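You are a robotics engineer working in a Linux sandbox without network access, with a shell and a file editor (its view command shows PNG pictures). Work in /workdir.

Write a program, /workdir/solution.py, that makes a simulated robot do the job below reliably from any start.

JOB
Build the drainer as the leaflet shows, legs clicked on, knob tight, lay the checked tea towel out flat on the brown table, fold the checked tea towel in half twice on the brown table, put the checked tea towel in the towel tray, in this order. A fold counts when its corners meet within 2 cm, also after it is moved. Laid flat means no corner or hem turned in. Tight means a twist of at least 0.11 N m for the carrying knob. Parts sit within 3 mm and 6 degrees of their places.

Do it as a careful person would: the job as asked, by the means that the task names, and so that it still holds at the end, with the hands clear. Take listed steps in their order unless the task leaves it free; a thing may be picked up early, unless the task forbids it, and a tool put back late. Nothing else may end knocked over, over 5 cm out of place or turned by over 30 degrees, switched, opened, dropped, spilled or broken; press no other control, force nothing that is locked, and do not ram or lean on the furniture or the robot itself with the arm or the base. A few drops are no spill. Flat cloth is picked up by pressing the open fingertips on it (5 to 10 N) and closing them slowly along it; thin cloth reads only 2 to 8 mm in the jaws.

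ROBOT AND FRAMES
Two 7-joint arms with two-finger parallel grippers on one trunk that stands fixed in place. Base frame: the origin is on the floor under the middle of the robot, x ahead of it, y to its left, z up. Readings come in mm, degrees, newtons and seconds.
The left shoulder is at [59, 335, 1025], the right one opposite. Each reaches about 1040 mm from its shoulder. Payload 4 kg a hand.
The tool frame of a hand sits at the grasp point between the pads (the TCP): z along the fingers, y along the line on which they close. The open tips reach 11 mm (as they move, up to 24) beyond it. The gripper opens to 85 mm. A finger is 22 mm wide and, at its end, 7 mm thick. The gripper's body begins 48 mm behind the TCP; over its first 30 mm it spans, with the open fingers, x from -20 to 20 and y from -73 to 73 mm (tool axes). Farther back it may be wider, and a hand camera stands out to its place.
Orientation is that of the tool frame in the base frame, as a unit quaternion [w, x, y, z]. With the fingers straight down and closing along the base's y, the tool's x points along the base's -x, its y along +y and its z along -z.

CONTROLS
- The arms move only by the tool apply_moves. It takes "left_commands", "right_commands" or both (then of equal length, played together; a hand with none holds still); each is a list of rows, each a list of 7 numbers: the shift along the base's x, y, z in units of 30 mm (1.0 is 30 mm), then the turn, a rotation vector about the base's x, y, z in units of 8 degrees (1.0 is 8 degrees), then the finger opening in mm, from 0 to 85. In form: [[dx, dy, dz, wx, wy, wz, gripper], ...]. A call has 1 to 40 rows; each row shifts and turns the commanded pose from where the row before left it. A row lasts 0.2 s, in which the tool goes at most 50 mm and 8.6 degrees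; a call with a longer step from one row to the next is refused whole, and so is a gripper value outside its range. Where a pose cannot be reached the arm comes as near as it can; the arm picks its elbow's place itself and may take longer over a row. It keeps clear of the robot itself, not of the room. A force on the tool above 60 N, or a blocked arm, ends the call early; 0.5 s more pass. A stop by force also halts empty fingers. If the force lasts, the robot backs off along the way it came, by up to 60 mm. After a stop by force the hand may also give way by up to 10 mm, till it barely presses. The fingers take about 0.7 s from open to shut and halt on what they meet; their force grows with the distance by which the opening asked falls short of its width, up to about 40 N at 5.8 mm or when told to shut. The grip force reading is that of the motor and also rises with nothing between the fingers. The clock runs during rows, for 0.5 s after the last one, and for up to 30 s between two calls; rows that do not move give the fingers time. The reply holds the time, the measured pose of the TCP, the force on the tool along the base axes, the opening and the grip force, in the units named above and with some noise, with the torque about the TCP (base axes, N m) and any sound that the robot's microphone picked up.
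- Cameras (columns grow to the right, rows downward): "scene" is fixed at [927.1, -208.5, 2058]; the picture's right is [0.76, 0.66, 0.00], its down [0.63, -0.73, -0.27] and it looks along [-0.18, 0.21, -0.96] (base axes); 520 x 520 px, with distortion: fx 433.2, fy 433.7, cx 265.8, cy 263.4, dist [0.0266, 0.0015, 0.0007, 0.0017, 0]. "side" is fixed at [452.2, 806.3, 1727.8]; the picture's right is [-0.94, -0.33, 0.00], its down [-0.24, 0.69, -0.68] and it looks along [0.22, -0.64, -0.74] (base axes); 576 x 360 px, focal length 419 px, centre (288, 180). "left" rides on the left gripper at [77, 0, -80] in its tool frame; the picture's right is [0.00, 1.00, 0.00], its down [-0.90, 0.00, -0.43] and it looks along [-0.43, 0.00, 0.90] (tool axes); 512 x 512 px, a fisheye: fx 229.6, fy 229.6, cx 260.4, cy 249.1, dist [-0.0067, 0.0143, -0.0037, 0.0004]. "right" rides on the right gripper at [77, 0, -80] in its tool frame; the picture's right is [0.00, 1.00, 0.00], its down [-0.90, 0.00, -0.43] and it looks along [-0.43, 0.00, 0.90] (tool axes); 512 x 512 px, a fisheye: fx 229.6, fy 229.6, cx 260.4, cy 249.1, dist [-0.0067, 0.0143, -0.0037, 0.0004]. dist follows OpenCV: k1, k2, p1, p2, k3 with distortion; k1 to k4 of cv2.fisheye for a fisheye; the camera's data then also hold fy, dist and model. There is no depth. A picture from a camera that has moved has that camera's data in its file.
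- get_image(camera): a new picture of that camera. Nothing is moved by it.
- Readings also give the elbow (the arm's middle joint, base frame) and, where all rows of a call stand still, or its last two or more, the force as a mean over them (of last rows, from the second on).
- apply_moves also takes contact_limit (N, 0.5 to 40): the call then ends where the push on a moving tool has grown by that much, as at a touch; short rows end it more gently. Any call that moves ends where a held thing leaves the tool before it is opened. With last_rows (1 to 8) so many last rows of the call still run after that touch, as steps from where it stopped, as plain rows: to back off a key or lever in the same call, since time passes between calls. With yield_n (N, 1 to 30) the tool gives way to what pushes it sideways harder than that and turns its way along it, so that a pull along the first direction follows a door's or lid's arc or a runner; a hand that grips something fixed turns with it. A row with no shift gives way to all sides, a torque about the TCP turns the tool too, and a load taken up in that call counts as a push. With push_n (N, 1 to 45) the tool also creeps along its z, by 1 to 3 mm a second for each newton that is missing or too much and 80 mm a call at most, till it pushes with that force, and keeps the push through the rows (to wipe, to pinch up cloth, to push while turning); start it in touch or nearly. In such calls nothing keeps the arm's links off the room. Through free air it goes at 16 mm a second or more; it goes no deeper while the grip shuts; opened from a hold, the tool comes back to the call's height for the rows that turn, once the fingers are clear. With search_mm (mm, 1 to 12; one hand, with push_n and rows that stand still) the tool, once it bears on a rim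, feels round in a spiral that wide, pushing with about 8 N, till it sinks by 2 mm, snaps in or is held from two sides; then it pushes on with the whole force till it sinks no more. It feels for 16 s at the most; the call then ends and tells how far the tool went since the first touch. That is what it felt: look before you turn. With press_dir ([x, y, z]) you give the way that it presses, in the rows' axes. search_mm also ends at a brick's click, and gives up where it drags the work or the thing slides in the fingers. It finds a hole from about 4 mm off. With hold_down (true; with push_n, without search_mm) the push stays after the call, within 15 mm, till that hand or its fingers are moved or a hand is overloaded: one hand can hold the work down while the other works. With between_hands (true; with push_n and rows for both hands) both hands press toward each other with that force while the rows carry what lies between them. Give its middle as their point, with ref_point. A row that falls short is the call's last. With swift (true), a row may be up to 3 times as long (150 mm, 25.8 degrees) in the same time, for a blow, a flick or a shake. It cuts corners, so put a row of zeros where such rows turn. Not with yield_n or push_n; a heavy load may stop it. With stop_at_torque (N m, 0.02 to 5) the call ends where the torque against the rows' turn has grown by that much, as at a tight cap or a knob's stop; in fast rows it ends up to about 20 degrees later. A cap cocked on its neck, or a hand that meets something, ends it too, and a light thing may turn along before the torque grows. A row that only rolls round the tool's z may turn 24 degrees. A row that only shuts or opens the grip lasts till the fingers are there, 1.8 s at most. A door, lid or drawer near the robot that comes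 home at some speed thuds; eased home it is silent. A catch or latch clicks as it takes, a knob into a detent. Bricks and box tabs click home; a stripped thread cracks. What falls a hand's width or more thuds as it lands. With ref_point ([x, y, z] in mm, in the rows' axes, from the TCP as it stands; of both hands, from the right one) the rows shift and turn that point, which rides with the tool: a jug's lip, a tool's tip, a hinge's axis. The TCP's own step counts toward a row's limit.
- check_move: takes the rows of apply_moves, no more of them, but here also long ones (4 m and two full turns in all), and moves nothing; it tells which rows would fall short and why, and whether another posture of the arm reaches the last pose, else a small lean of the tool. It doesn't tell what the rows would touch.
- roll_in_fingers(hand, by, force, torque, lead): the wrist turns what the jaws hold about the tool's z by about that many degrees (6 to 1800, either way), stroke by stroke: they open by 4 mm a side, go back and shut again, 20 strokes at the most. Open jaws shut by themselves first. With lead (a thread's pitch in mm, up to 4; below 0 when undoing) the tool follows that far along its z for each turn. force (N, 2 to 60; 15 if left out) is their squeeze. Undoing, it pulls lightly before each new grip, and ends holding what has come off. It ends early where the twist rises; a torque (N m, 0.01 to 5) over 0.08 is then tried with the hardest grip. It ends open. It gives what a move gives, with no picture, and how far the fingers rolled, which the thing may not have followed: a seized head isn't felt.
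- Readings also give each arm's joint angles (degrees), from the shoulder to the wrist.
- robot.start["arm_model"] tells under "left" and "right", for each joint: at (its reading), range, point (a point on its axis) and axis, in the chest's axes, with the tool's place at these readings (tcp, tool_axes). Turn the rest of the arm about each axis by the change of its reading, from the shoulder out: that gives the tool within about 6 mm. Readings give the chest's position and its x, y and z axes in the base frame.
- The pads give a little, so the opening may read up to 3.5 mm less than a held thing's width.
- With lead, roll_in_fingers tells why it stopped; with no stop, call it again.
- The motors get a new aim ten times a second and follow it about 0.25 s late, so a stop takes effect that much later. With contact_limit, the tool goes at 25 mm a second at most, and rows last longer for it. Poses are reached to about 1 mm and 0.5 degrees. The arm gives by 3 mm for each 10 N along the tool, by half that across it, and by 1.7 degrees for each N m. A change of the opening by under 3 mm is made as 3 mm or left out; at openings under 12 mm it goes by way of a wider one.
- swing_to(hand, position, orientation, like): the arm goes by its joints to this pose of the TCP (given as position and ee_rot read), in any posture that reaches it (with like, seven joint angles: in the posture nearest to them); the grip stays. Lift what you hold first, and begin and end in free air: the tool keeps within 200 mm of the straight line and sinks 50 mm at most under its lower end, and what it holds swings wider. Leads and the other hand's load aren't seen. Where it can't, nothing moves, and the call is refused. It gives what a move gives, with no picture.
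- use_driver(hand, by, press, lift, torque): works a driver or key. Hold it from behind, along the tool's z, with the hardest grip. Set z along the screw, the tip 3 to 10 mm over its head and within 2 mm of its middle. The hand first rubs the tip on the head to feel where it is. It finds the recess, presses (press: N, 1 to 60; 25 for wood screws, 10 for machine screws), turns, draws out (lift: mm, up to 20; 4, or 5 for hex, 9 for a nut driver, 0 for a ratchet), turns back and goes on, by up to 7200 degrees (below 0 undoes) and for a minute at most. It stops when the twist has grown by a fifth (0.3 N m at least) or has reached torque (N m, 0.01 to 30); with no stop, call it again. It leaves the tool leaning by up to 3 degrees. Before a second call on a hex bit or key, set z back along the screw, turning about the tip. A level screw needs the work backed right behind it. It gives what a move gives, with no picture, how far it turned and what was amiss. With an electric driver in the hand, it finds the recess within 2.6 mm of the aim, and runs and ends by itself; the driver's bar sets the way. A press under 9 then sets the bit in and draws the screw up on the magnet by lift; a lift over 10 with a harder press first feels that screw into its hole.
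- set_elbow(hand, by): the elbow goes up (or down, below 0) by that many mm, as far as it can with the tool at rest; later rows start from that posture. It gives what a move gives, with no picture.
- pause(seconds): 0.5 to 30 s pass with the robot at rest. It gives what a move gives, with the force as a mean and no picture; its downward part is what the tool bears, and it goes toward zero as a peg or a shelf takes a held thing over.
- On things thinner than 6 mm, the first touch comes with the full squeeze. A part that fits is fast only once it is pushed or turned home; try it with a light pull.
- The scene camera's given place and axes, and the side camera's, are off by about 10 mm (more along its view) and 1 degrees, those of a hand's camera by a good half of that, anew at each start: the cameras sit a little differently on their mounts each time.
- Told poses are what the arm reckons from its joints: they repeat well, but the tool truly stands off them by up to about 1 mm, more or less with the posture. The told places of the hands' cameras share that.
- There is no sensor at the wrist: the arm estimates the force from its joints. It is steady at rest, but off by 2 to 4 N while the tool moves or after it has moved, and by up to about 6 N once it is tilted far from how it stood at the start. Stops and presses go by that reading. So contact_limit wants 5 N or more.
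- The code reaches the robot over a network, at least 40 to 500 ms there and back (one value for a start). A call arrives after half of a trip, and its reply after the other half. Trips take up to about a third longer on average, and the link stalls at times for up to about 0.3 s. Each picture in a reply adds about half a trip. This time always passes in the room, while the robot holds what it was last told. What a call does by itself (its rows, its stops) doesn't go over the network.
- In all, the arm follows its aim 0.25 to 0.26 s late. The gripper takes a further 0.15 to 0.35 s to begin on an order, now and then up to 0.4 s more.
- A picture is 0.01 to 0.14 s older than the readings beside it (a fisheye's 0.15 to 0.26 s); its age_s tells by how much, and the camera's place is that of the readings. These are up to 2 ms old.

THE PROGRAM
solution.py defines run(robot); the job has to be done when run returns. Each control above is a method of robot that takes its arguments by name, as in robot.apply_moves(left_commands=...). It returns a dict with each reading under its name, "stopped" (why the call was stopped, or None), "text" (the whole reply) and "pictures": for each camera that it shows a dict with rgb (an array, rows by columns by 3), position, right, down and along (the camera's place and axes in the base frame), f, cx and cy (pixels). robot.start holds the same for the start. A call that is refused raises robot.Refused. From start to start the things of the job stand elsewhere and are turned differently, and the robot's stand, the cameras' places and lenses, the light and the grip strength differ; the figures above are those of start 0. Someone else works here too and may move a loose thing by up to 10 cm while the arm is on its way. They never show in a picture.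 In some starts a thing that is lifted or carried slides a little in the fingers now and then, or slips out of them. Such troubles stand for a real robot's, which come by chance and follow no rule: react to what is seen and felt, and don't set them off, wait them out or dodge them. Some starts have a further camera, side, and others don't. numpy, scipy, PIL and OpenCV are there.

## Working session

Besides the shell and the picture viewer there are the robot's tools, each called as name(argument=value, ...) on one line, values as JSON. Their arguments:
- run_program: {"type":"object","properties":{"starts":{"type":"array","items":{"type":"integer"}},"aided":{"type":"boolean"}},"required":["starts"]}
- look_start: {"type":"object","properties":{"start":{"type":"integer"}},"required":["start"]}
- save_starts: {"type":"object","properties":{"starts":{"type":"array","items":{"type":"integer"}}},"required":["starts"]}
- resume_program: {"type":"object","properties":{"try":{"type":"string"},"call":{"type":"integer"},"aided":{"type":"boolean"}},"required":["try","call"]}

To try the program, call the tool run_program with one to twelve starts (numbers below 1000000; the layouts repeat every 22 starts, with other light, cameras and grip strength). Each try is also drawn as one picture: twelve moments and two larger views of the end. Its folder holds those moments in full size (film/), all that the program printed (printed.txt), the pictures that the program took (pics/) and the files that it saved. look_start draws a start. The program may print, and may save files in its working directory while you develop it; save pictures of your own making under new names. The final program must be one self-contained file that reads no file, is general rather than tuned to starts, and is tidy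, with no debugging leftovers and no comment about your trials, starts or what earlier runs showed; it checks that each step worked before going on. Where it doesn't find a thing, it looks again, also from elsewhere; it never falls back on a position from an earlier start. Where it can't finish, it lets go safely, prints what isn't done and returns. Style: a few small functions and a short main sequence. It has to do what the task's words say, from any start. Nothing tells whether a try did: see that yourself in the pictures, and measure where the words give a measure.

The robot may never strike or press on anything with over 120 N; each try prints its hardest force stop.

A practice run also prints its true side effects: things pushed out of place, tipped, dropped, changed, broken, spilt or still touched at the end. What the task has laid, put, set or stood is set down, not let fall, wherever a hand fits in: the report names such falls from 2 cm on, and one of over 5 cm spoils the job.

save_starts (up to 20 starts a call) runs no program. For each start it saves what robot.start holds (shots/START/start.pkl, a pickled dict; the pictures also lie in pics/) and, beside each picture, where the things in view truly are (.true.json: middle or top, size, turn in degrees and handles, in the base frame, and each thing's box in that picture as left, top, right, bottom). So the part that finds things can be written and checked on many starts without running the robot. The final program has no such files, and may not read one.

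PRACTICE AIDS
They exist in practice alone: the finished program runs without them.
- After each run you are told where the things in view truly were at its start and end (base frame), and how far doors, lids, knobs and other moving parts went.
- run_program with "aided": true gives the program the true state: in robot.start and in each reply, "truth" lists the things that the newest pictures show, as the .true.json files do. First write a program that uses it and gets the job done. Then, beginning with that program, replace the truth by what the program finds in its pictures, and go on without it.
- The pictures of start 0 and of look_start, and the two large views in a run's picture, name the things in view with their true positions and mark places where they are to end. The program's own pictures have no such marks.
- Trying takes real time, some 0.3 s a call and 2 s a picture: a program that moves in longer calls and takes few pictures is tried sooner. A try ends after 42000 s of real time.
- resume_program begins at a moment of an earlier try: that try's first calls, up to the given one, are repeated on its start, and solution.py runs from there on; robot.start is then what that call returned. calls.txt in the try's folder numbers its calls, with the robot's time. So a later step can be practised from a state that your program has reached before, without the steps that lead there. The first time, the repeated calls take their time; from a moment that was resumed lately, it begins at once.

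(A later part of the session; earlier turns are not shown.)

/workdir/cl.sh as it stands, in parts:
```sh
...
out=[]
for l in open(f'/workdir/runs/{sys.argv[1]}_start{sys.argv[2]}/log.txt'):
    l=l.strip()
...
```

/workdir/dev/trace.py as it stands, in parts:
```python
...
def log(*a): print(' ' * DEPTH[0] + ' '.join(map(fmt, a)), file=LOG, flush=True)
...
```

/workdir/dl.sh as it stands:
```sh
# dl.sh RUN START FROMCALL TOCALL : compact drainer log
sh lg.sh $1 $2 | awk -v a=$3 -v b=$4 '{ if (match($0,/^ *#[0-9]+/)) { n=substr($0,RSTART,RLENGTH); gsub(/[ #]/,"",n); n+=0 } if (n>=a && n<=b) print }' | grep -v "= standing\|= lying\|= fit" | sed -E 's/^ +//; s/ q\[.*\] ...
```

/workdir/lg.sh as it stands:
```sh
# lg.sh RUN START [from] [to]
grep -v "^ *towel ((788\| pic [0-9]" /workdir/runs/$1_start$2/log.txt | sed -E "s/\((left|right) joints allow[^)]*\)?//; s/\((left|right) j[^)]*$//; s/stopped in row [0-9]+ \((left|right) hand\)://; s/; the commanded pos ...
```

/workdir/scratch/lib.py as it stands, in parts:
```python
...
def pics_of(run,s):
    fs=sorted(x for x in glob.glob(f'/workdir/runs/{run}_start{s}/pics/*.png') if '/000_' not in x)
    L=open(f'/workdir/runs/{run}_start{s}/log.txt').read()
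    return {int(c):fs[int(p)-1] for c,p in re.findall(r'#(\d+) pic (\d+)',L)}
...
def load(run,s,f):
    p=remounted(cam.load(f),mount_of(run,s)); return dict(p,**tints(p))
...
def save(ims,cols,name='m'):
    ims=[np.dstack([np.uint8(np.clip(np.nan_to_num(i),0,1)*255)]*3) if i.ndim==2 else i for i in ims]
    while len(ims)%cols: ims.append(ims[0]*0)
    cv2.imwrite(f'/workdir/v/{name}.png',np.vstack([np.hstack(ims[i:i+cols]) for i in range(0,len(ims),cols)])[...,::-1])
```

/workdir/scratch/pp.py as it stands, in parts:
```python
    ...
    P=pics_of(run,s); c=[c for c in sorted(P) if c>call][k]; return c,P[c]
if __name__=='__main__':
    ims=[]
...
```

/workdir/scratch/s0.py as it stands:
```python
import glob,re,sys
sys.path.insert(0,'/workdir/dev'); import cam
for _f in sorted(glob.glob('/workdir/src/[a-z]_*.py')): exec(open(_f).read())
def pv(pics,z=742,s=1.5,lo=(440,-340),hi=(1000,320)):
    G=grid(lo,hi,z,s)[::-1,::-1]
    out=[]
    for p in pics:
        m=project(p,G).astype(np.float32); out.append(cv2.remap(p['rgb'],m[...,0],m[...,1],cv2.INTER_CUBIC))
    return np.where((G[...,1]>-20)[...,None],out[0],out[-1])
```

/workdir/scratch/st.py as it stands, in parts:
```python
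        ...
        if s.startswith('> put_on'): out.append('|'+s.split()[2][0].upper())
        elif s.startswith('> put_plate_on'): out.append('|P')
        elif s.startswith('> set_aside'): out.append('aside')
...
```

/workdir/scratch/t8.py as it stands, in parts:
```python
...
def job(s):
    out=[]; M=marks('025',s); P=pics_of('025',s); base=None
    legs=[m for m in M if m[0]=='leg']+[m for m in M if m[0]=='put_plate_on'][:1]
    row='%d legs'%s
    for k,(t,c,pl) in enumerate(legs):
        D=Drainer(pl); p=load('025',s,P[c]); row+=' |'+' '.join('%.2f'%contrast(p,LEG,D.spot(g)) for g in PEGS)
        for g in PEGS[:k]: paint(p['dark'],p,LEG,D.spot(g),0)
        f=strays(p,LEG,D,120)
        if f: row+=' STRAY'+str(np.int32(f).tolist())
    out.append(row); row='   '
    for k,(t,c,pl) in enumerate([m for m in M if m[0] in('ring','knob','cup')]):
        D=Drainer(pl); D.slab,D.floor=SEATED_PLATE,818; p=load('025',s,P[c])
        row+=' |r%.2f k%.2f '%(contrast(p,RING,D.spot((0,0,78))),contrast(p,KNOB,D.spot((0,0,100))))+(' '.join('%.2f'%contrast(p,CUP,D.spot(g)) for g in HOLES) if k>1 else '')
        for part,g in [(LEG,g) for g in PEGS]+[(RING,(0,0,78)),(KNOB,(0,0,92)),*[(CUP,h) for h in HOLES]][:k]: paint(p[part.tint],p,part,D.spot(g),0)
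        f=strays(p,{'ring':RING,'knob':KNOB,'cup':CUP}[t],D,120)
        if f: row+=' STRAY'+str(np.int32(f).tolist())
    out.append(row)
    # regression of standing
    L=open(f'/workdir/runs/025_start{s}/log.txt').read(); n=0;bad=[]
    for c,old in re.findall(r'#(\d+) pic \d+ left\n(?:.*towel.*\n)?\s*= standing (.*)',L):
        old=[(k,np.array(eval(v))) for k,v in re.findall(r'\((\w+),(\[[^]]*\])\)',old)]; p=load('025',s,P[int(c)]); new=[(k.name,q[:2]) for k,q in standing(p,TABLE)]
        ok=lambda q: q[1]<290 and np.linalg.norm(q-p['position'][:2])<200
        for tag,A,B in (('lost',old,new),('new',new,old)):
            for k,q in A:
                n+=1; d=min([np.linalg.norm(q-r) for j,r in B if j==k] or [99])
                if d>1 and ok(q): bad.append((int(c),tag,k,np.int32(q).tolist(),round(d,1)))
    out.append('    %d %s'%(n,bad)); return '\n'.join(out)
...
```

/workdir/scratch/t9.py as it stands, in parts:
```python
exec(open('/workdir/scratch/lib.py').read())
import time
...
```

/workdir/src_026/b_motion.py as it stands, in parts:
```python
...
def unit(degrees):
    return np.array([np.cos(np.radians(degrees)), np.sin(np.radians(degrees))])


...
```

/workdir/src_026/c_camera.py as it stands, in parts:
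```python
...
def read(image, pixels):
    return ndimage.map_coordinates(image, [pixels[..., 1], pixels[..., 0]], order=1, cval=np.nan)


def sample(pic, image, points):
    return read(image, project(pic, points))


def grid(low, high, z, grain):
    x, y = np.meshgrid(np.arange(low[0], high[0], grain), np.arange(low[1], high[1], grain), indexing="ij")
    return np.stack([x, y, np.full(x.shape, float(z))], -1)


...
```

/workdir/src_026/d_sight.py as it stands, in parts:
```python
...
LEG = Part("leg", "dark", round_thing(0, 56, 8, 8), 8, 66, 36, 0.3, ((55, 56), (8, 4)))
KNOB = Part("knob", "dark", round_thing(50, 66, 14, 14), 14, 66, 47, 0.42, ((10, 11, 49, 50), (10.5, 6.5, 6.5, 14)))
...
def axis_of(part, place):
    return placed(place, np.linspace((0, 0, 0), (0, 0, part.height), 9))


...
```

View /workdir/v/m.png

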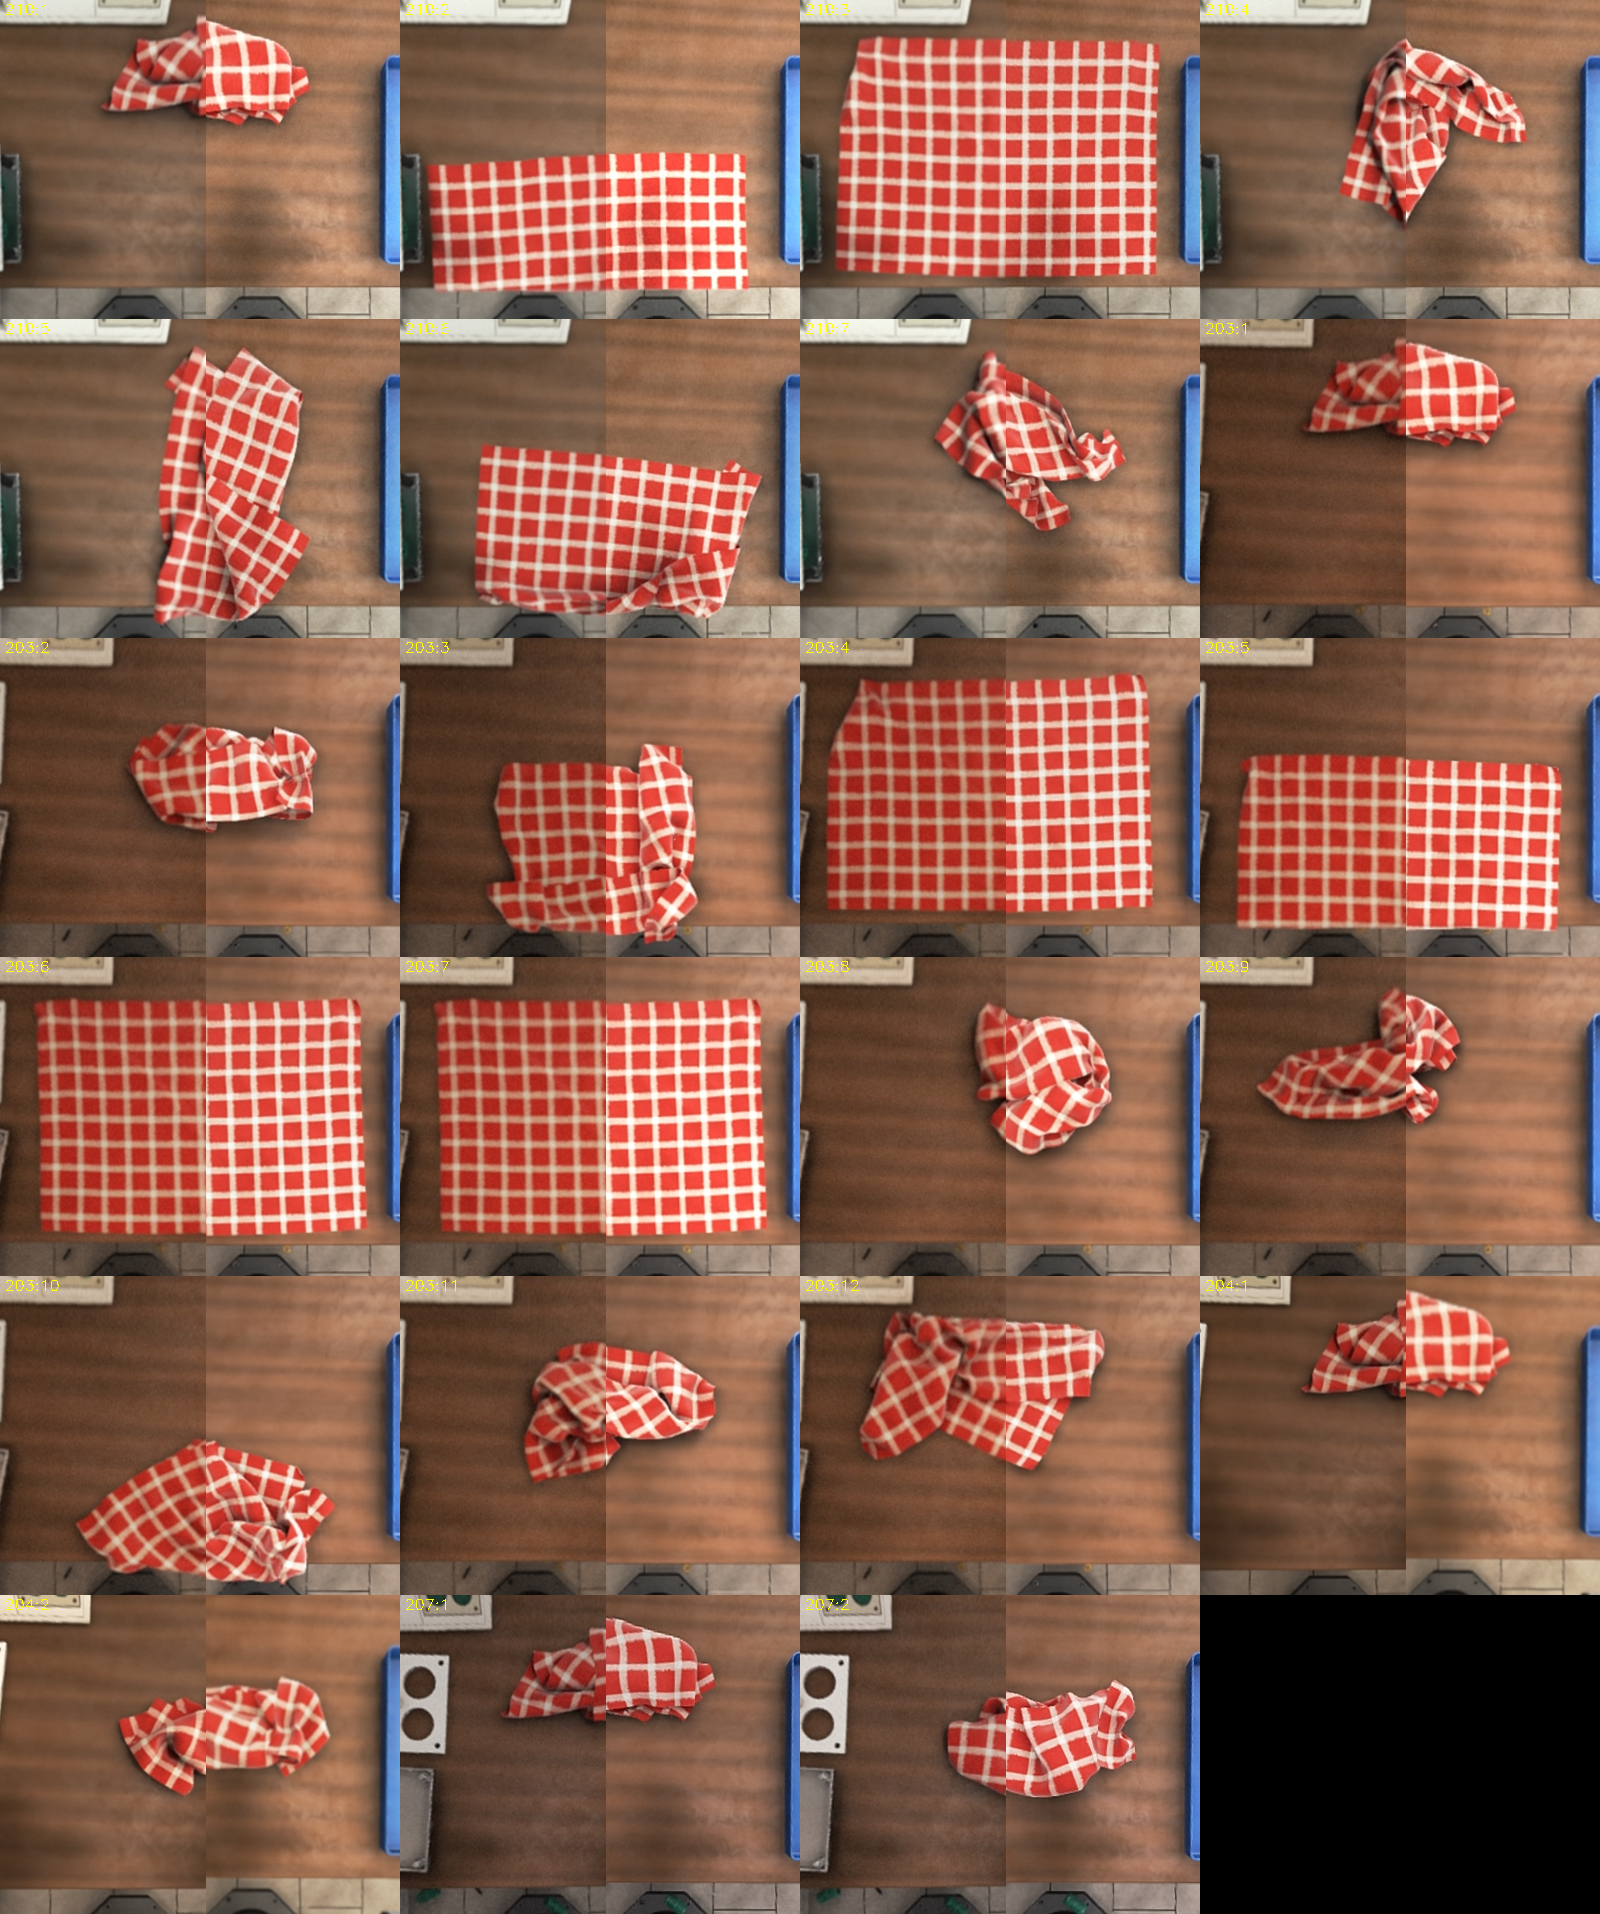

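```bash
cd /workdir; sh lg.sh 027 200 | tail -75 | sed -E 's/ +/ /g; s/ q\[.*\] e-?[0-9]+//' | cut -c1-170
```

```text
 = lower 0.30
 < sink_in True
 #199 268s l [617.6,393,911.3] w 27.5/41 F [-2.2,0.2,4.8] {push_n:5}
 #200 330s l [617.1,393,908.1] w 40.6/0 F [-0.5,0,2.1] {hand:left,by:1440,force:20,torque:0.18,lead:1.25} (fingers rolled: 850,strokes: 6)
 #201 390s l [617.8,393.5,906.5] w 41.3/0 F [-0.8,-0.6,1.1] {hand:left,by:1440,force:20,torque:0.18,lead:1.25} (fingers rolled: 720,strokes: 5)
 #202 457s l [617.5,393.8,907.6] w 40.3/0 F [-1,0.4,0.4] {hand:left,by:1440,force:20,torque:0.18,lead:1.25} the twist at the wrist rose to the torque asked for (fingers r
 #203 459s l [617.6,394.3,947.5] w 40.3/0 F [-0.9,-0.1,-0.2]
 > height_at [618.1,393.3,898]
 #204 460s l [617.7,394.4,947.6] w 0.0/30 F [-0.9,-0.2,-0.2]
 #205 461s l [617.7,392.9,936.1] w 0.0/30 F [-0.7,-0.3,-0.6]
 #206 463s l [618.2,393.3,922.5] w 0.0/30 F [-1.1,0.1,1.5] {contact_limit:7} TOUCH's line
 = lower 0.50
 < height_at 0.50
 #207 464s l [617.6,393.2,949.2] w 0.0/30 F [-1.8,-0.2,-0.4]
> put_on cup (34,34,8) 70
 #208 465s l [617.6,393.1,949] w 0.0/30 F [-1.7,-0.4,-0.4] {hand:left,by:300} (left hand out of reach, approached as far as the arm can: row 1)
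 > locate left plate [616.9,393.2,818,-3.2] 935.00 -33.22
 #209 472s l [569.9,426,954.2] w 0.0/30 F [-1,-0.3,-0.9] (left hand out of reach, approached as far as the arm can: row 30 (row 30: joint 6, 7 at its end (1 is at the s,l
 = lying [617.9,391.1,818,-3]
 #212 474s l [569.3,426.8,954.2] w 0.0/30 F [-1.1,-0.1,1.2] (left hand out of reach, approached as far as the arm can: row 1 (row 1: joint 6, 7 at its end (1 is at the sh
 = lying [617.8,391.6,818,-3]
 #215 477s l [567.7,426.9,954] w 0.0/30 F [-0.3,-0.7,-0.7] (left hand out of reach, approached as far as the arm can: row 1 (row 1: joint 6, 7 at its end (1 is at the sho
 = lying [618.9,389.6,818,-3]
 #218 479s l [566.9,426.5,954.3] w 0.0/30 F [-0.1,-0.2,0.9] (left hand out of reach, approached as far as the arm can: row 1 (row 1: joint 6, 7 at its end (1 is at the sh
 = lying [617.8,390.7,818,-3]
 #221 481s l [566.3,427.6,954.2] w 0.0/30 F [-0.4,0.7,0.9] (left hand out of reach, approached as far as the arm can: row 1 (row 1: joint 6, 7 at its end (1 is at the sho
 = lying [617.4,391.7,818,-3]
 #224 483s l [564.8,428,954.2] w 0.0/30 F [-0.5,-0.7,-1.1] (left hand out of reach, approached as far as the arm can: row 1 (row 1: joint 6, 7 at its end (1 is at the sho
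 = lying [618.4,390.2,818,-3]
 #227 486s l [564.8,427.9,954.2] w 0.0/30 F [-0.5,-0.7,-1.1] (left hand out of reach, approached as far as the arm can: row 1 (row 1: joint 6, 7 at its end (1 is at the s
 = lying [618.4,390.2,818,-3]
 #230 488s l [563.4,428.3,954.5] w 0.0/30 F [-1.4,-1.7,-0.1] (left hand out of reach, approached as far as the arm can: row 1 (row 1: joint 6, 7 at its end (1 is at the s
 = lying [617.5,390,818,-3]
 #233 490s l [562.4,427.5,954.3] w 0.0/30 F [-2.8,-0.8,-0.6] (left hand out of reach, approached as far as the arm can: row 1 (row 1: joint 6, 7 at its end (1 is at the s
 = lying [616.8,391.8,818,-3]
 #236 492s l [561.9,427.7,953.3] w 0.0/30 F [0.8,-0.5,-0.2] (left hand out of reach, approached as far as the arm can: row 1 (row 1: joint 6, 7 at its end (1 is at the sh
 = lying [616,391.4,818,-3]
 #239 495s l [561.1,427.1,953.5] w 0.0/30 F [-0.8,0.3,-0.4] (left hand out of reach, approached as far as the arm can: row 1 (row 1: joint 6, 7 at its end (1 is at the sh
 = lying [617.6,390.8,818,-3]
 #242 497s l [559.6,427.3,953.5] w 0.0/30 F [-0.3,1.2,0.6] (left hand out of reach, approached as far as the arm can: row 1 (row 1: joint 6, 7 at its end (1 is at the sho
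 = lying [616.8,390.9,818,-3]
 #245 499s l [559.2,428.1,954] w 0.0/30 F [-0.7,-1.1,0.1] (left hand out of reach, approached as far as the arm can: row 1 (row 1: joint 6, 7 at its end (1 is at the sho,
 = lying [616,391.9,818,-3]
 #248 502s l [558.5,429.3,953.2] w 0.0/30 F [-1.9,-0.2,-0.6] (left hand out of reach, approached as far as the arm can: row 1 (row 1: joint 6, 7 at its end (1 is at the s
 = lying [617.7,390.3,818,-5]
 #251 504s l [557.1,428.5,953.7] w 0.0/30 F [-1.3,0.5,-0.2] (left hand out of reach, approached as far as the arm can: row 1 (row 1: joint 6, 7 at its end (1 is at the sh
 = lying [616.8,391.6,818,-3]
 #254 506s l [556.2,429.7,953.4] w 0.0/30 F [-2,0.5,-0.7] (left hand out of reach, approached as far as the arm can: row 1 (row 1: joint 6, 7 at its end (1 is at the sho,
 = lying [616,390.2,818,-3]
 #257 508s l [555.5,427.8,953.7] w 0.0/30 F [-0.6,-0.5,1.1] (left hand out of reach, approached as far as the arm can: row 1 (row 1: joint 6, 7 at its end (1 is at the sh
 = lying [617.6,390.5,818,-5]
 #260 511s l [553.8,428.6,953.6] w 0.0/30 F [-0.1,0.6,0.1] (left hand out of reach, approached as far as the arm can: row 1 (row 1: joint 6, 7 at its end (1 is at the sho
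 = lying [616,391.7,818,-3]
#263 513s l [554.2,428.7,953.5] w 0.0/30 F [0.8,0,-0.3]
#264 515s l [553.4,428.6,953.5] w 85.1/0 F [-0.9,0.1,-0.7] (left hand out of reach, approached as far as the arm can: row 2 (row 2: joint 6, 7 at its end (1 is at the sho
#265 516s r [515.9,-399.9,1019.6] w 85.1/0 F [3.8,-0.1,-0.1]
#266 516s r [515.9,-399.9,1019.6] w 85.1/0 F [3.8,-0.1,0]
DONE
TRUE done ((788,-34,741),(814,-189,741),(760,1,767),(782,147,746)) top 797 open 0.17 gaps (157,51,199,181,337,149)
ALL done drainer base [618,394,754] 0 -93.00
ALL done hole plate [618,394,828] 0 -93.00
ALL done cutlery cup [647,204,789] 0 -64.00
ALL done cutlery cup [723,116,789] 0 -85.00
ALL done cutlery cup [641,85,789] 0 -87.00
ALL done cutlery cup [682,-132,789] 0 -86.00
ALL done marker ring [618,394,823] 0 -75.00
ALL done drainer leg [690,458,789] 0 -81.00
ALL done drainer leg [682,322,789] 0 8.00
ALL done drainer leg [554,466,789] 0 -62.00
ALL done drainer leg [546,330,789] 0 -59.00
ALL done carrying knob [618,394,865] 0 -87.00
ALL done checked tea towel [820,-42,759]
ALL done brown table [810,-10,740] -90.00
ALL done towel tray [695,-420,744] -90.00
ALL done towel tray [695,-420,755] 0 -90.00
```

```bash
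cd /workdir; grep -E "^ *#(19[6-9]|20[0-9]|212) " runs/027_start200/log.txt | grep -v " pic " | sed -E 's/^ +//; s/ F \[[^]]*\]//' | cut -c1-120; grep -h "rolled" runs/02[57]_start2*/log.txt | grep torque.asked | sed -E 's/.* q(\[[^]]*\]).*/\1/' | tr '\n' ' '; grep -n "roll_in\|apply_moves" runs/027_start200/calls.txt | sed -n '150,152p' | cut -c1-300; cat dev/kin.py
```

```text
#197 265s l [617.2,393.2,926.0] w 28.2/41 q[-10,39,-7,71,5,68,51] e384   (left joints allow a turn about the tool's z of
#198 267s l [618.1,393.3,911.3] w 27.5/41 q[-10,40,-7,72,5,66,51] e386 {contact_limit:7} stopped in row 7 (left hand): T
#199 268s l [617.6,393.0,911.3] w 27.5/41 q[-10,40,-7,72,5,66,51] e386 {push_n:5}  (left joints allow a turn about the t
#200 330s l [617.1,393.0,908.1] w 40.6/0 q[-26,46,-40,72,30,71,164] e472 {hand:left,by:1440,force:20,torque:0.18,lead:1.
#201 390s l [617.8,393.5,906.5] w 41.3/0 q[-27,46,-41,73,30,70,164] e477 {hand:left,by:1440,force:20,torque:0.18,lead:1.
#202 457s l [617.5,393.8,907.6] w 40.3/0 q[-4,40,3,74,-2,65,0] e356 {hand:left,by:1440,force:20,torque:0.18,lead:1.25} t
#203 459s l [617.6,394.3,947.5] w 40.3/0 q[-4,38,4,70,-2,71,0] e356   (left joints allow a turn about the tool's z of: [
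#204 460s l [617.7,394.4,947.6] w 0.0/30 q[-4,38,4,70,-2,71,0] e355   (left joints allow a turn about the tool's z of: [
#205 461s l [617.7,392.9,936.1] w 0.0/30 q[-4,38,3,70,-3,70,0] e357   (left joints allow a turn about the tool's z of: [
#206 463s l [618.2,393.3,922.5] w 0.0/30 q[-4,39,3,72,-2,68,0] e357 {contact_limit:7} stopped in row 7 (left hand): TOUC
#207 464s l [617.6,393.2,949.2] w 0.0/30 q[-4,38,4,69,-2,72,0] e356   (left joints allow a turn about the tool's z of: [
#208 465s l [617.6,393.1,949.0] w 0.0/30 q[-4,38,4,69,-2,72,0] e356 {hand:left,by:300}  (left hand out of reach, approac
#209 472s l [569.9,426.0,954.2] w 0.0/30 q[24,75,116,81,-78,117,-175] e175   (left hand out of reach, approached as far 
#212 474s l [569.3,426.8,954.2] w 0.0/30 q[24,75,116,81,-78,117,-175] e175   (left hand out of reach, approached as far 
[-11,40,-6,73,3,65,37] [-6,40,-4,73,4,65,29] [-4,37,-6,79,4,62,28] [-10,39,-8,75,5,65,40] [-12,41,-5,71,3,67,36] [-5,37,-5,79,2,63,24] [-6,40,-6,74,4,66,31] [-5,40,-6,74,4,65,30] [-6,38,-3,76,3,63,24] [-4,40,3,74,-2,65,0] [-8,40,-9,74,6,65,43] [-6,38,-8,78,6,64,38] [-7,37,-8,78,4,63,36] [-7,41,-8,72,6,67,41] [-8,42,-7,71,6,67,42] import pickle, numpy as np
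from scipy.spatial.transform import Rotation as Rot
M=pickle.load(open('/workdir/shots/0/start.pkl','rb'))['arm_model']
def fk(h,q):
    m=M[h]; R=np.eye(3); t=np.zeros(3); P=[]; A=[]
    for p,a,q0,qi in zip(m['point'],m['axis'],m['at'],q):
        p=R@p+t; a=R@a; a=a/np.linalg.norm(a); r=Rot.from_rotvec(a*np.radians(qi-q0)).as_matrix()
        P.append(p); A.append(a); R=r@R; t=r@(t-p)+p
    tcp=R@m['tcp']+t; T=R@np.array(m['tool_axes']).T; P=np.array(P); A=np.array(A)
    J=np.vstack([np.cross(A,tcp-P).T/1000,A.T]); z=np.array([0,0,1024.9])
    return tcp+z,T,J,P+z
LIM=np.array([175,126,175,0,175,117,175.]); LO=-LIM.copy(); HI=LIM.copy(); LO[3]=2; HI[3]=145
def step(h,q,p,T,W=np.ones(7),n=4):
    q=np.array(q,float)
    for it in range(60):
        tcp,R,J,P=fk(h,q); e=np.r_[(p-tcp)/1000,Rot.from_matrix(T@R.T).as_rotvec()]; w=W.copy()
        if np.abs(e).max()<4e-4: break
        for _ in range(3):
            Jw=J*w; d=np.degrees(w*(Jw.T@np.linalg.solve(Jw@Jw.T+1e-4*np.eye(6),e))); d/=max(1,np.abs(d).max()/4)
            bad=(q+d<LO)|(q+d>HI)
            if not bad.any(): break
            w[bad]=1e-3
        q=np.clip(q+d,LO,HI)
    return q
```

```bash
cd /workdir; sh lg.sh 027 209 | grep -E "left the tool|> (put_on|recover|set_aside|find_stray|try_plate)|< find_stray|best_grasp|free_spot|= lower|ALL (lost|recovered) (carrying|drainer base|marker)|force on|thud|blocked" | sed -E 's/^ +//; s/ +/ /g; s/ q\[.*\] e-?[0-9]+//; s/<[0-9]+>//; s/\.[0-9]([],])/\1/g' | cut -c1-140 | awk 'NR<=150'
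```

```text
> put_on leg (68,68,16) 12 45
= best_grasp [617,226,776,54,-0,-0]
= lower 9.50
> put_on leg (68,-68,16) 12 45
= best_grasp [535,218,776,301,-0,0]
= lower 0.50
> put_on leg (-68,68,16) 12 45
= best_grasp [591,185,776,139,0,-0]
= lower 1.30
> put_on leg (-68,-68,16) 12 45
= best_grasp [525,142,776,232]
= lower 1.50
> try_plate [816,339,746,6] [611,366,818,9]
= lower 1.05
> put_on ring (0,0,78) 14
= best_grasp [560,-63,741,116,0,-0]
= lower 13.50
> put_on knob (0,0,100) 3
= best_grasp [557,26,787,143,0,-0]
#196 353s l [620,328,936] w 0.0/28 F [0,0,1] the held thing left the tool
ALL lost drainer base [612,367,754] 0 -81.00
ALL lost marker ring [612,368,823] 0 -60.00
ALL lost carrying knob [677,272,753] 86 -89.00
> recover knob
> find_stray knob
< find_stray ([643,271,754,0,-90,-0],)
= best_grasp [697,270,755,177,15,21]
= lower -3.01
> find_stray knob
< find_stray ([644,271,754,5,-89,-7],)
= best_grasp [699,277,746,185,-0,10]
= lower 54.90
> find_stray knob
< find_stray ([644,271,754,5,-89,-7],)
= best_grasp [699,277,746,185,-0,10]
= lower 50.26
> find_stray knob
< find_stray ([643,271,754,5,-89,-7],)
= best_grasp [698,277,746,185,-0,10]
= lower 54.87
> find_stray knob
< find_stray ([644,270,754,5,-89,-7],)
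= best_grasp [699,276,746,185,-0,10]
= lower 54.72
> find_stray knob
< find_stray ([644,271,754,5,-89,-7],)
= best_grasp [699,277,746,185,-0,10]
= lower 47.33
ALL recovered drainer base [614,372,754] 0 -77.00
ALL recovered marker ring [614,372,823] 0 -49.00
ALL recovered carrying knob [678,275,753] 87 -86.00
ALL lost drainer base [614,372,754] 0 -77.00
ALL lost marker ring [614,372,823] 0 -49.00
ALL lost carrying knob [678,275,753] 87 -86.00
> recover knob
> find_stray knob
< find_stray ([645,271,754,5,-89,-7],)
= best_grasp [699,277,746,185,-0,10]
= lower 45.36
> find_stray knob
< find_stray ([644,270,754,5,-89,-7],)
= best_grasp [700,276,749,183,14,11]
= lower 14.50
> find_stray knob
< find_stray ([644,270,754,5,-89,-7],)
= best_grasp [700,276,749,183,14,11]
= lower 16.31
> find_stray knob
< find_stray ([644,271,754,5,-89,-7],)
= best_grasp [698,277,746,185,-0,10]
= lower 45.27
> find_stray knob
< find_stray ([644,271,754,5,-89,-7],)
= best_grasp [699,277,746,185,-0,10]
= lower 46.36
> find_stray knob
< find_stray ([644,271,754,5,-89,-7],)
= best_grasp [699,277,746,185,-0,10]
= lower 13.45
ALL recovered drainer base [614,372,754] 0 -77.00
ALL recovered marker ring [614,373,823] 0 -47.00
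ALL recovered carrying knob [678,275,753] 87 -86.00
ALL lost drainer base [614,372,754] 0 -77.00
ALL lost marker ring [614,373,823] 0 -47.00
ALL lost carrying knob [678,275,753] 87 -86.00
> recover knob
> find_stray knob
< find_stray ([644,271,754,5,-89,-7],)
= best_grasp [698,277,746,185,-0,10]
= lower 13.15
> find_stray knob
< find_stray ([644,271,754,5,-89,-7],)
= best_grasp [699,277,746,185,-0,10]
= lower 48.03
> find_stray knob
< find_stray ([643,271,754,5,-89,-7],)
= best_grasp [700,276,744,185,14,1]
#532 919s l [694,275,835] w 44.4/0 F [-0,1,2] the force on the tool passed its limit at 60 N (the readings are from after the stop); the com
= lower 58.36
> find_stray knob
< find_stray ([644,271,754,5,-89,-7],)
= best_grasp [699,277,746,185,-0,10]
= lower 45.55
> find_stray knob
< find_stray ([644,270,754,5,-89,-7],)
= best_grasp [698,276,746,185,-0,10]
= lower 12.94
> find_stray knob
< find_stray ([644,271,754,5,-89,-7],)
= best_grasp [699,277,746,185,-0,10]
#583 1007s l [699,273,828] w 44.0/0 F [0,1,2] the force on the tool passed its limit at 60 N (the readings are from after the stop); the com
= lower 48.54
ALL recovered drainer base [615,372,754] 0 -77.00
ALL recovered marker ring [614,372,823] 0 -46.00
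ALL recovered carrying knob [678,275,753] 87 -85.00
ALL lost drainer base [615,372,754] 0 -77.00
ALL lost marker ring [614,372,823] 0 -46.00
ALL lost carrying knob [678,275,753] 87 -85.00
> recover knob
> find_stray knob
< find_stray ([643,270,754,5,-89,-7],)
= best_grasp [699,276,749,183,14,11]
= lower 14.84
> find_stray knob
< find_stray ([643,270,754,5,-89,-7],)
= best_grasp [699,276,749,183,14,11]
#651 1113s l [693,271,829] w 44.0/0 F [-0,1,2] the force on the tool passed its limit at 60 N (the readings are from after the stop); the co
= lower 47.70
> find_stray knob
< find_stray ([644,271,754,5,-89,-7],)
= best_grasp [700,276,749,183,14,11]
= lower 15.07
> find_stray knob
< find_stray ([643,270,754,5,-89,-7],)
= best_grasp [699,276,749,183,14,11]
= lower 14.90
> find_stray knob
< find_stray ([643,270,754,5,-89,-7],)
= best_grasp [699,276,749,183,14,11]
= lower 15.29
> find_stray knob
< find_stray ([644,270,754,5,-89,-7],)
= best_grasp [700,276,749,183,14,11]
= lower 14.98
ALL recovered drainer base [615,372,754] 0 -77.00
ALL recovered marker ring [614,373,823] 0 -45.00
ALL recovered carrying knob [678,275,753] 87 -85.00
ALL lost drainer base [615,372,754] 0 -77.00
ALL lost marker ring [614,373,823] 0 -45.00
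ALL lost carrying knob [678,275,753] 87 -85.00
```

```bash
cd /workdir; cat > rl.sh <<'E'
# rl.sh RUN START : recovery digest
python3 - $1 $2 <<'P'
import re,sys
out=[]; t=0; part=None; T={}
name={'leg':'drainer leg','cup':'cutlery cup','knob':'carrying knob','ring':'marker ring','plate':'hole plate'}
I=lambda s:re.sub(r'\.\d+','',s).replace('-0,','0,').replace('-0]','0]')
for l in open(f'/workdir/runs/{sys.argv[1]}_start{sys.argv[2]}/log.txt'):
    l=l.strip()
    if m:=re.match(r'#(\d+) (\d+)s',l): t=int(m[2]); c=m[1]
    if m:=re.match(r'> put_on +(\w+)',l): part=m[1]
    elif l.startswith('> put_plate_on'): part='plate'
    elif l.startswith('> lay_of_the'): out.append(f'\nCLOTH t{t}'); break
    elif m:=re.match(r'FORCED DROP (.*)',l): out.append(f'\nDROP {m[1]} t{t} #{c}')
    elif 'left the tool' in l and ' w ' in l and 'contact_limit' not in l and 'push_n' not in l: out.append(f'\nSLIP {part} t{t} #{c} '+I(re.search(r'\[\S+\]',l)[0]))
    elif m:=re.match(r'ALL (lost) (.*) (\[\S+\]) (\d+) (\S+)',l):
        if m[2]==name[part] and (int(m[4])>2 or part in('ring','plate','knob')): out.append(f'true{I(m[3])}/{m[4]}')
    elif m:=re.match(r'< find_stray \((\S+\]),',l): out.append('|'+I(m[1]))
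    elif m:=re.match(r'= tilted_plate (\S+)',l): out.append('|'+I(m[1]))
    elif l.startswith('> find_stray'): out.append(f'f{t}'); rec=1
    elif m:=re.match(r'= best_grasp (\S+)',l):
        if out and out[-1][0]=='|': out.append('g'+I(m[1]))
    elif m:=re.match(r'= lower (\S+)',l):
        if out and out[-1][0] in 'gs|': out.append('low'+I(m[1]))
    elif m:=re.match(r'= free_spot (\S+)',l): out.append('s'+I(m[1]))
    elif l.startswith('< sink_in True') and out and not out[-1].startswith('OK'): out.append(f'OK{t}')
    elif re.search('UNFIN|Error:|passed its limit|blocked',l): out.append('!!'+l[:30])
    if 'thud' in l: out.append('thud')
print(' '.join(out), 'END',t)
P
E
for s in 201 202 205 206 208 211 200 210; do echo "## $s"; sh rl.sh 027 $s; done
```

```text
## 201

DROP plate 0.50 t245 #140 true[703,394,771]/10 |[699,394,762,-10,-9,0] low-2 true[706,395,771]/10 |[702,395,761,-11,-10,0] low-2 
DROP plate 1.00 t330 #189 true[616,366,838]/0 |[614,365,827,2,0,0] low-10 OK397 
DROP ring 0.30 t431 #254 thud true[630,21,744]/0 f442 OK529 
DROP knob 0.40 t556 #336 thud true[611,163,753]/87 f565 |[604,130,754,80,-15,-88] g[614,187,744,260,2,14] low-10 s[583,-15,744,280,-2,14] low-1 f636 |[593,-71,754,100,15,-88] g[584,-21,747,280,5,-29] low-10 s[633,176,791,240,30,52] low0 f721 OK804 s[630,27,818,290,5,-14] low0 
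DROP cup 0.50 t1103 #550 thud f1115 OK1206 s[631,28,818,134,10,-10] low0 OK1277 s[635,31,818,199,28,9] low-0 OK1349 END 1358
## 202

DROP leg 0.40 t70 #38 thud f82 |[630,289,748,0,0,0] g[630,289,784,170,0,0] low-9 s[560,198,776,130,0,0] low-0 f121 OK203 
DROP leg 0.90 t236 #143 thud true[614,214,748]/90 f247 |[613,188,748,90,0,-90] g[613,231,744,270,0,-15] low-10 s[632,214,783,220,57,48] low10 f294 OK418 !!UNFINISHED a leg does not clic END 438
## 205

DROP leg 1.00 t100 #65 OK163 true[781,407,755]/0 |[779,405,745,2,0,0] 
DROP plate 0.70 t259 #179 true[609,396,800]/23 |[612,395,791,-5,22,2] low-10 OK317 
DROP knob 0.95 t371 #263 true[602,178,753]/86 f378 |[606,144,754,100,15,-88] g[596,198,755,102,18,18] low-9 s[555,-4,755,102,18,18] low-0 f439 |[566,-58,754,100,15,-88] g[557,-8,747,280,5,-29] low-9 s[622,32,791,200,56,20] low-1 f512 OK583 
DROP cup 1.00 t839 #460 s[631,29,818,140,6,-5] low1 OK921 s[632,30,818,192,14,3] low1 OK980 END 988
## 206

DROP leg 0.00 t68 #35 thud true[583,199,748]/90 f77 |[562,225,748,305,-51,73] g[589,181,756,132,-7,42] low29 f127 |[562,225,748,305,-51,73] g[588,181,756,132,-7,42] low29 f172 |[562,226,748,305,-51,73] g[586,191,744,305,-8,12] low-8 f224 |[552,263,748,5,-89,-7] g[594,266,744,185,-14,-1] low-2 true[577,195,748]/90 true[585,261,748]/90 f262 |[550,259,748,5,-89,-7] g[593,263,744,185,-14,-1] low-3 true[577,195,748]/90 true[584,262,748]/90 f301 |[549,259,748,5,-89,-7] g[592,263,744,185,-14,-1] low-3 true[549,131,748]/90 true[570,179,748]/90 f340 |[538,190,748,340,-84,30] g[580,175,748,158,-17,-4] low-10 s[587,-40,784,210,65,37] low-0 f409 |[519,146,748,330,-77,45] g[558,124,744,150,13,-7] low-7 s[557,209,744,280,-2,14] low1 f471 |[568,167,748,100,15,-88] g[561,209,747,280,5,-29] low-9 s[560,156,783,220,46,38] low-0 f534 OK616 s[673,209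,776,112,5,-13] low0 OK730 
DROP plate 0.30 t800 #479 true[759,327,764]/6 |[756,326,754,10,-5,-1] low-10 OK865 
DROP ring 1.00 t890 #538 
DROP knob 0.00 t934 #572 thud true[599,26,773]/0 f942 OK1022 
DROP cup 0.00 t1241 #660 thud f1250 OK1335 s[630,98,818,296,3,-7] low-0 OK1406 s[631,29,818,138,6,-5] low0 OK1474 s[632,29,818,159,14,-5] low0 
DROP cup 0.75 t1528 #845 thud f1539 OK1626 END 1636
## 208

DROP leg 0.75 t200 #117 true[637,230,778]/20 f209 true[637,230,778]/20 f316 true[637,230,778]/20 f417 true[637,230,778]/20 f515 true[637,230,778]/20 f618 true[637,230,778]/20 f723 true[637,230,778]/20 f830 !!UNFINISHED a leg is lost END 930
## 211
s[603,73,776,226,5,5] 
SLIP leg t187 #118 [602,73,909] thud true[645,7,748]/90 f193 |[650,40,748,260,15,88] g[642,-2,741,260,0,0] low-10 s[551,218,741,220,0,0] low-1 f269 |[584,249,748,220,68,57] g[551,221,747,40,23,19] low-9 s[574,198,783,220,46,38] 
SLIP leg t314 #199 [556,206,915] thud true[534,151,748]/90 f321 |[548,181,748,245,38,81] g[528,140,749,245,19,40] low-9 s[573,239,785,40,34,28] low-0 f394 |[705,320,748,0,0,0] g[705,320,784,233,0,0] low-10 f436 |[550,38,748,240,45,77] g[528,0,748,240,19,32] low-10 f503 |[551,38,748,240,45,77] g[529,0,747,60,15,26] low-10 f572 |[552,37,748,235,51,73] g[527,0,748,55,21,31] low-9 f644 |[551,38,748,235,51,73] g[526,2,748,55,21,31] low-10 OK745 s[561,226,745,213,18,12] low0 OK844 true[532,11,753]/87 f897 |[551,38,754,235,51,73] g[522,-3,747,55,17,24] low-9 s[636,32,791,200,56,20] low0 f980 OK1058 s[630,29,818,132,5,-5] low0 OK1398 s[633,28,818,156,20,-8] low0 OK1468 
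CLOTH t1471 END 1471
## 200
 END 516
## 210
s[587,126,776,77,-1,-7] low-1 OK180 s[560,155,742,156,7,-3] low0 OK318 s[630,140,818,295,3,-7] low0 OK650 s[634,30,818,183,22,1] low0 OK754 
CLOTH t756 END 756
```

```bash
cd /workdir; cat scratch/pp.py; grep -n "= fallen \[" runs/027_start2*/log.txt | grep -v start209 | wc -l; cat > scratch/f1.py <<'E'
exec(open('/workdir/scratch/lib.py').read())
def cases():
    out=[]
    for s in (201,202,205,206,209,211):
        P=pics_of('027',s); last=None; part=None; seen=set()
        for l in open(f'/workdir/runs/027_start{s}/log.txt'):
            if m:=re.search(r'#(\d+) pic \d+ left',l): last=int(m[1])
            if m:=re.search(r'> find_stray +(\w+)',l): part=m[1]
            if m:=re.search(r'= fallen (\[\S+\])',l): got=(last,np.array(eval(m[1])))
            if m:=re.search(r'< find_stray \((\[\S+\]),',l):
                pl=np.array(eval(m[1]))
                key=tuple(np.round(pl[:2]/8))
                if pl[4:].any() and key not in seen and not(s==209 and seen): seen.add(key); out.append((s,part,got[0],P[got[0]],pl))
    return out
if __name__=='__main__':
    ims=[]
    for s,part,c,f,pl in cases():
        p=load('027',s,f); K={'leg':LEG,'knob':KNOB}[part]; ax=axis_of(K,pl); m=ax.mean(0); t=unit(pl[3])
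        g=grid((-55,-30),(55,30),0,.33); pts=m+np.dstack([g[...,:1]*t+g[...,1:2]*unit(pl[3]+90),0*g[...,0]])
        im=np.uint8(np.clip(np.nan_to_num(np.dstack([sample(p,p['rgb'][...,k].astype(float),pts) for k in range(3)])).transpose(1,0,2)*1.5,0,255)).copy()
        cv2.putText(im,f'{s} {part} {c}',(3,13),0,.5,(255,255,0),1); d=np.nan_to_num(sample(p,p['dark'],pts)).T
        ims.append(np.vstack([im,np.dstack([np.uint8(d*255)]*3)]))
    save(ims,5)
E
python3 scratch/f1.py
```

```text
exec(open('/workdir/scratch/s0.py').read())
def pics_of(run,s):
    fs=sorted(x for x in glob.glob(f'/workdir/runs/{run}_start{s}/pics/*.png') if '/000_' not in x)
    L=open(f'/workdir/runs/{run}_start{s}/log.txt').read()
    return {int(c):fs[int(p)-1] for c,p in re.findall(r'#(\d+) pic (\d+)',L)}
def after(run,s,call,k=0):
    P=pics_of(run,s); c=[c for c in sorted(P) if c>call][k]; return c,P[c]
if __name__=='__main__':
    ims=[]
    for a in sys.argv[2:]:
        s,call,*k=map(int,a.split(':')); c,f=after(sys.argv[1],s,call,*k); im=cv2.imread(f)[20:340,76:436].copy(); cv2.putText(im,f'{s}#{c}',(4,14),0,.5,(0,255,255),1); ims.append(im)
    while len(ims)%4: ims.append(ims[0]*0)
    cv2.imwrite('/workdir/v/m.png',np.vstack([np.hstack(ims[i:i+4]) for i in range(0,len(ims),4)]))
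120
```

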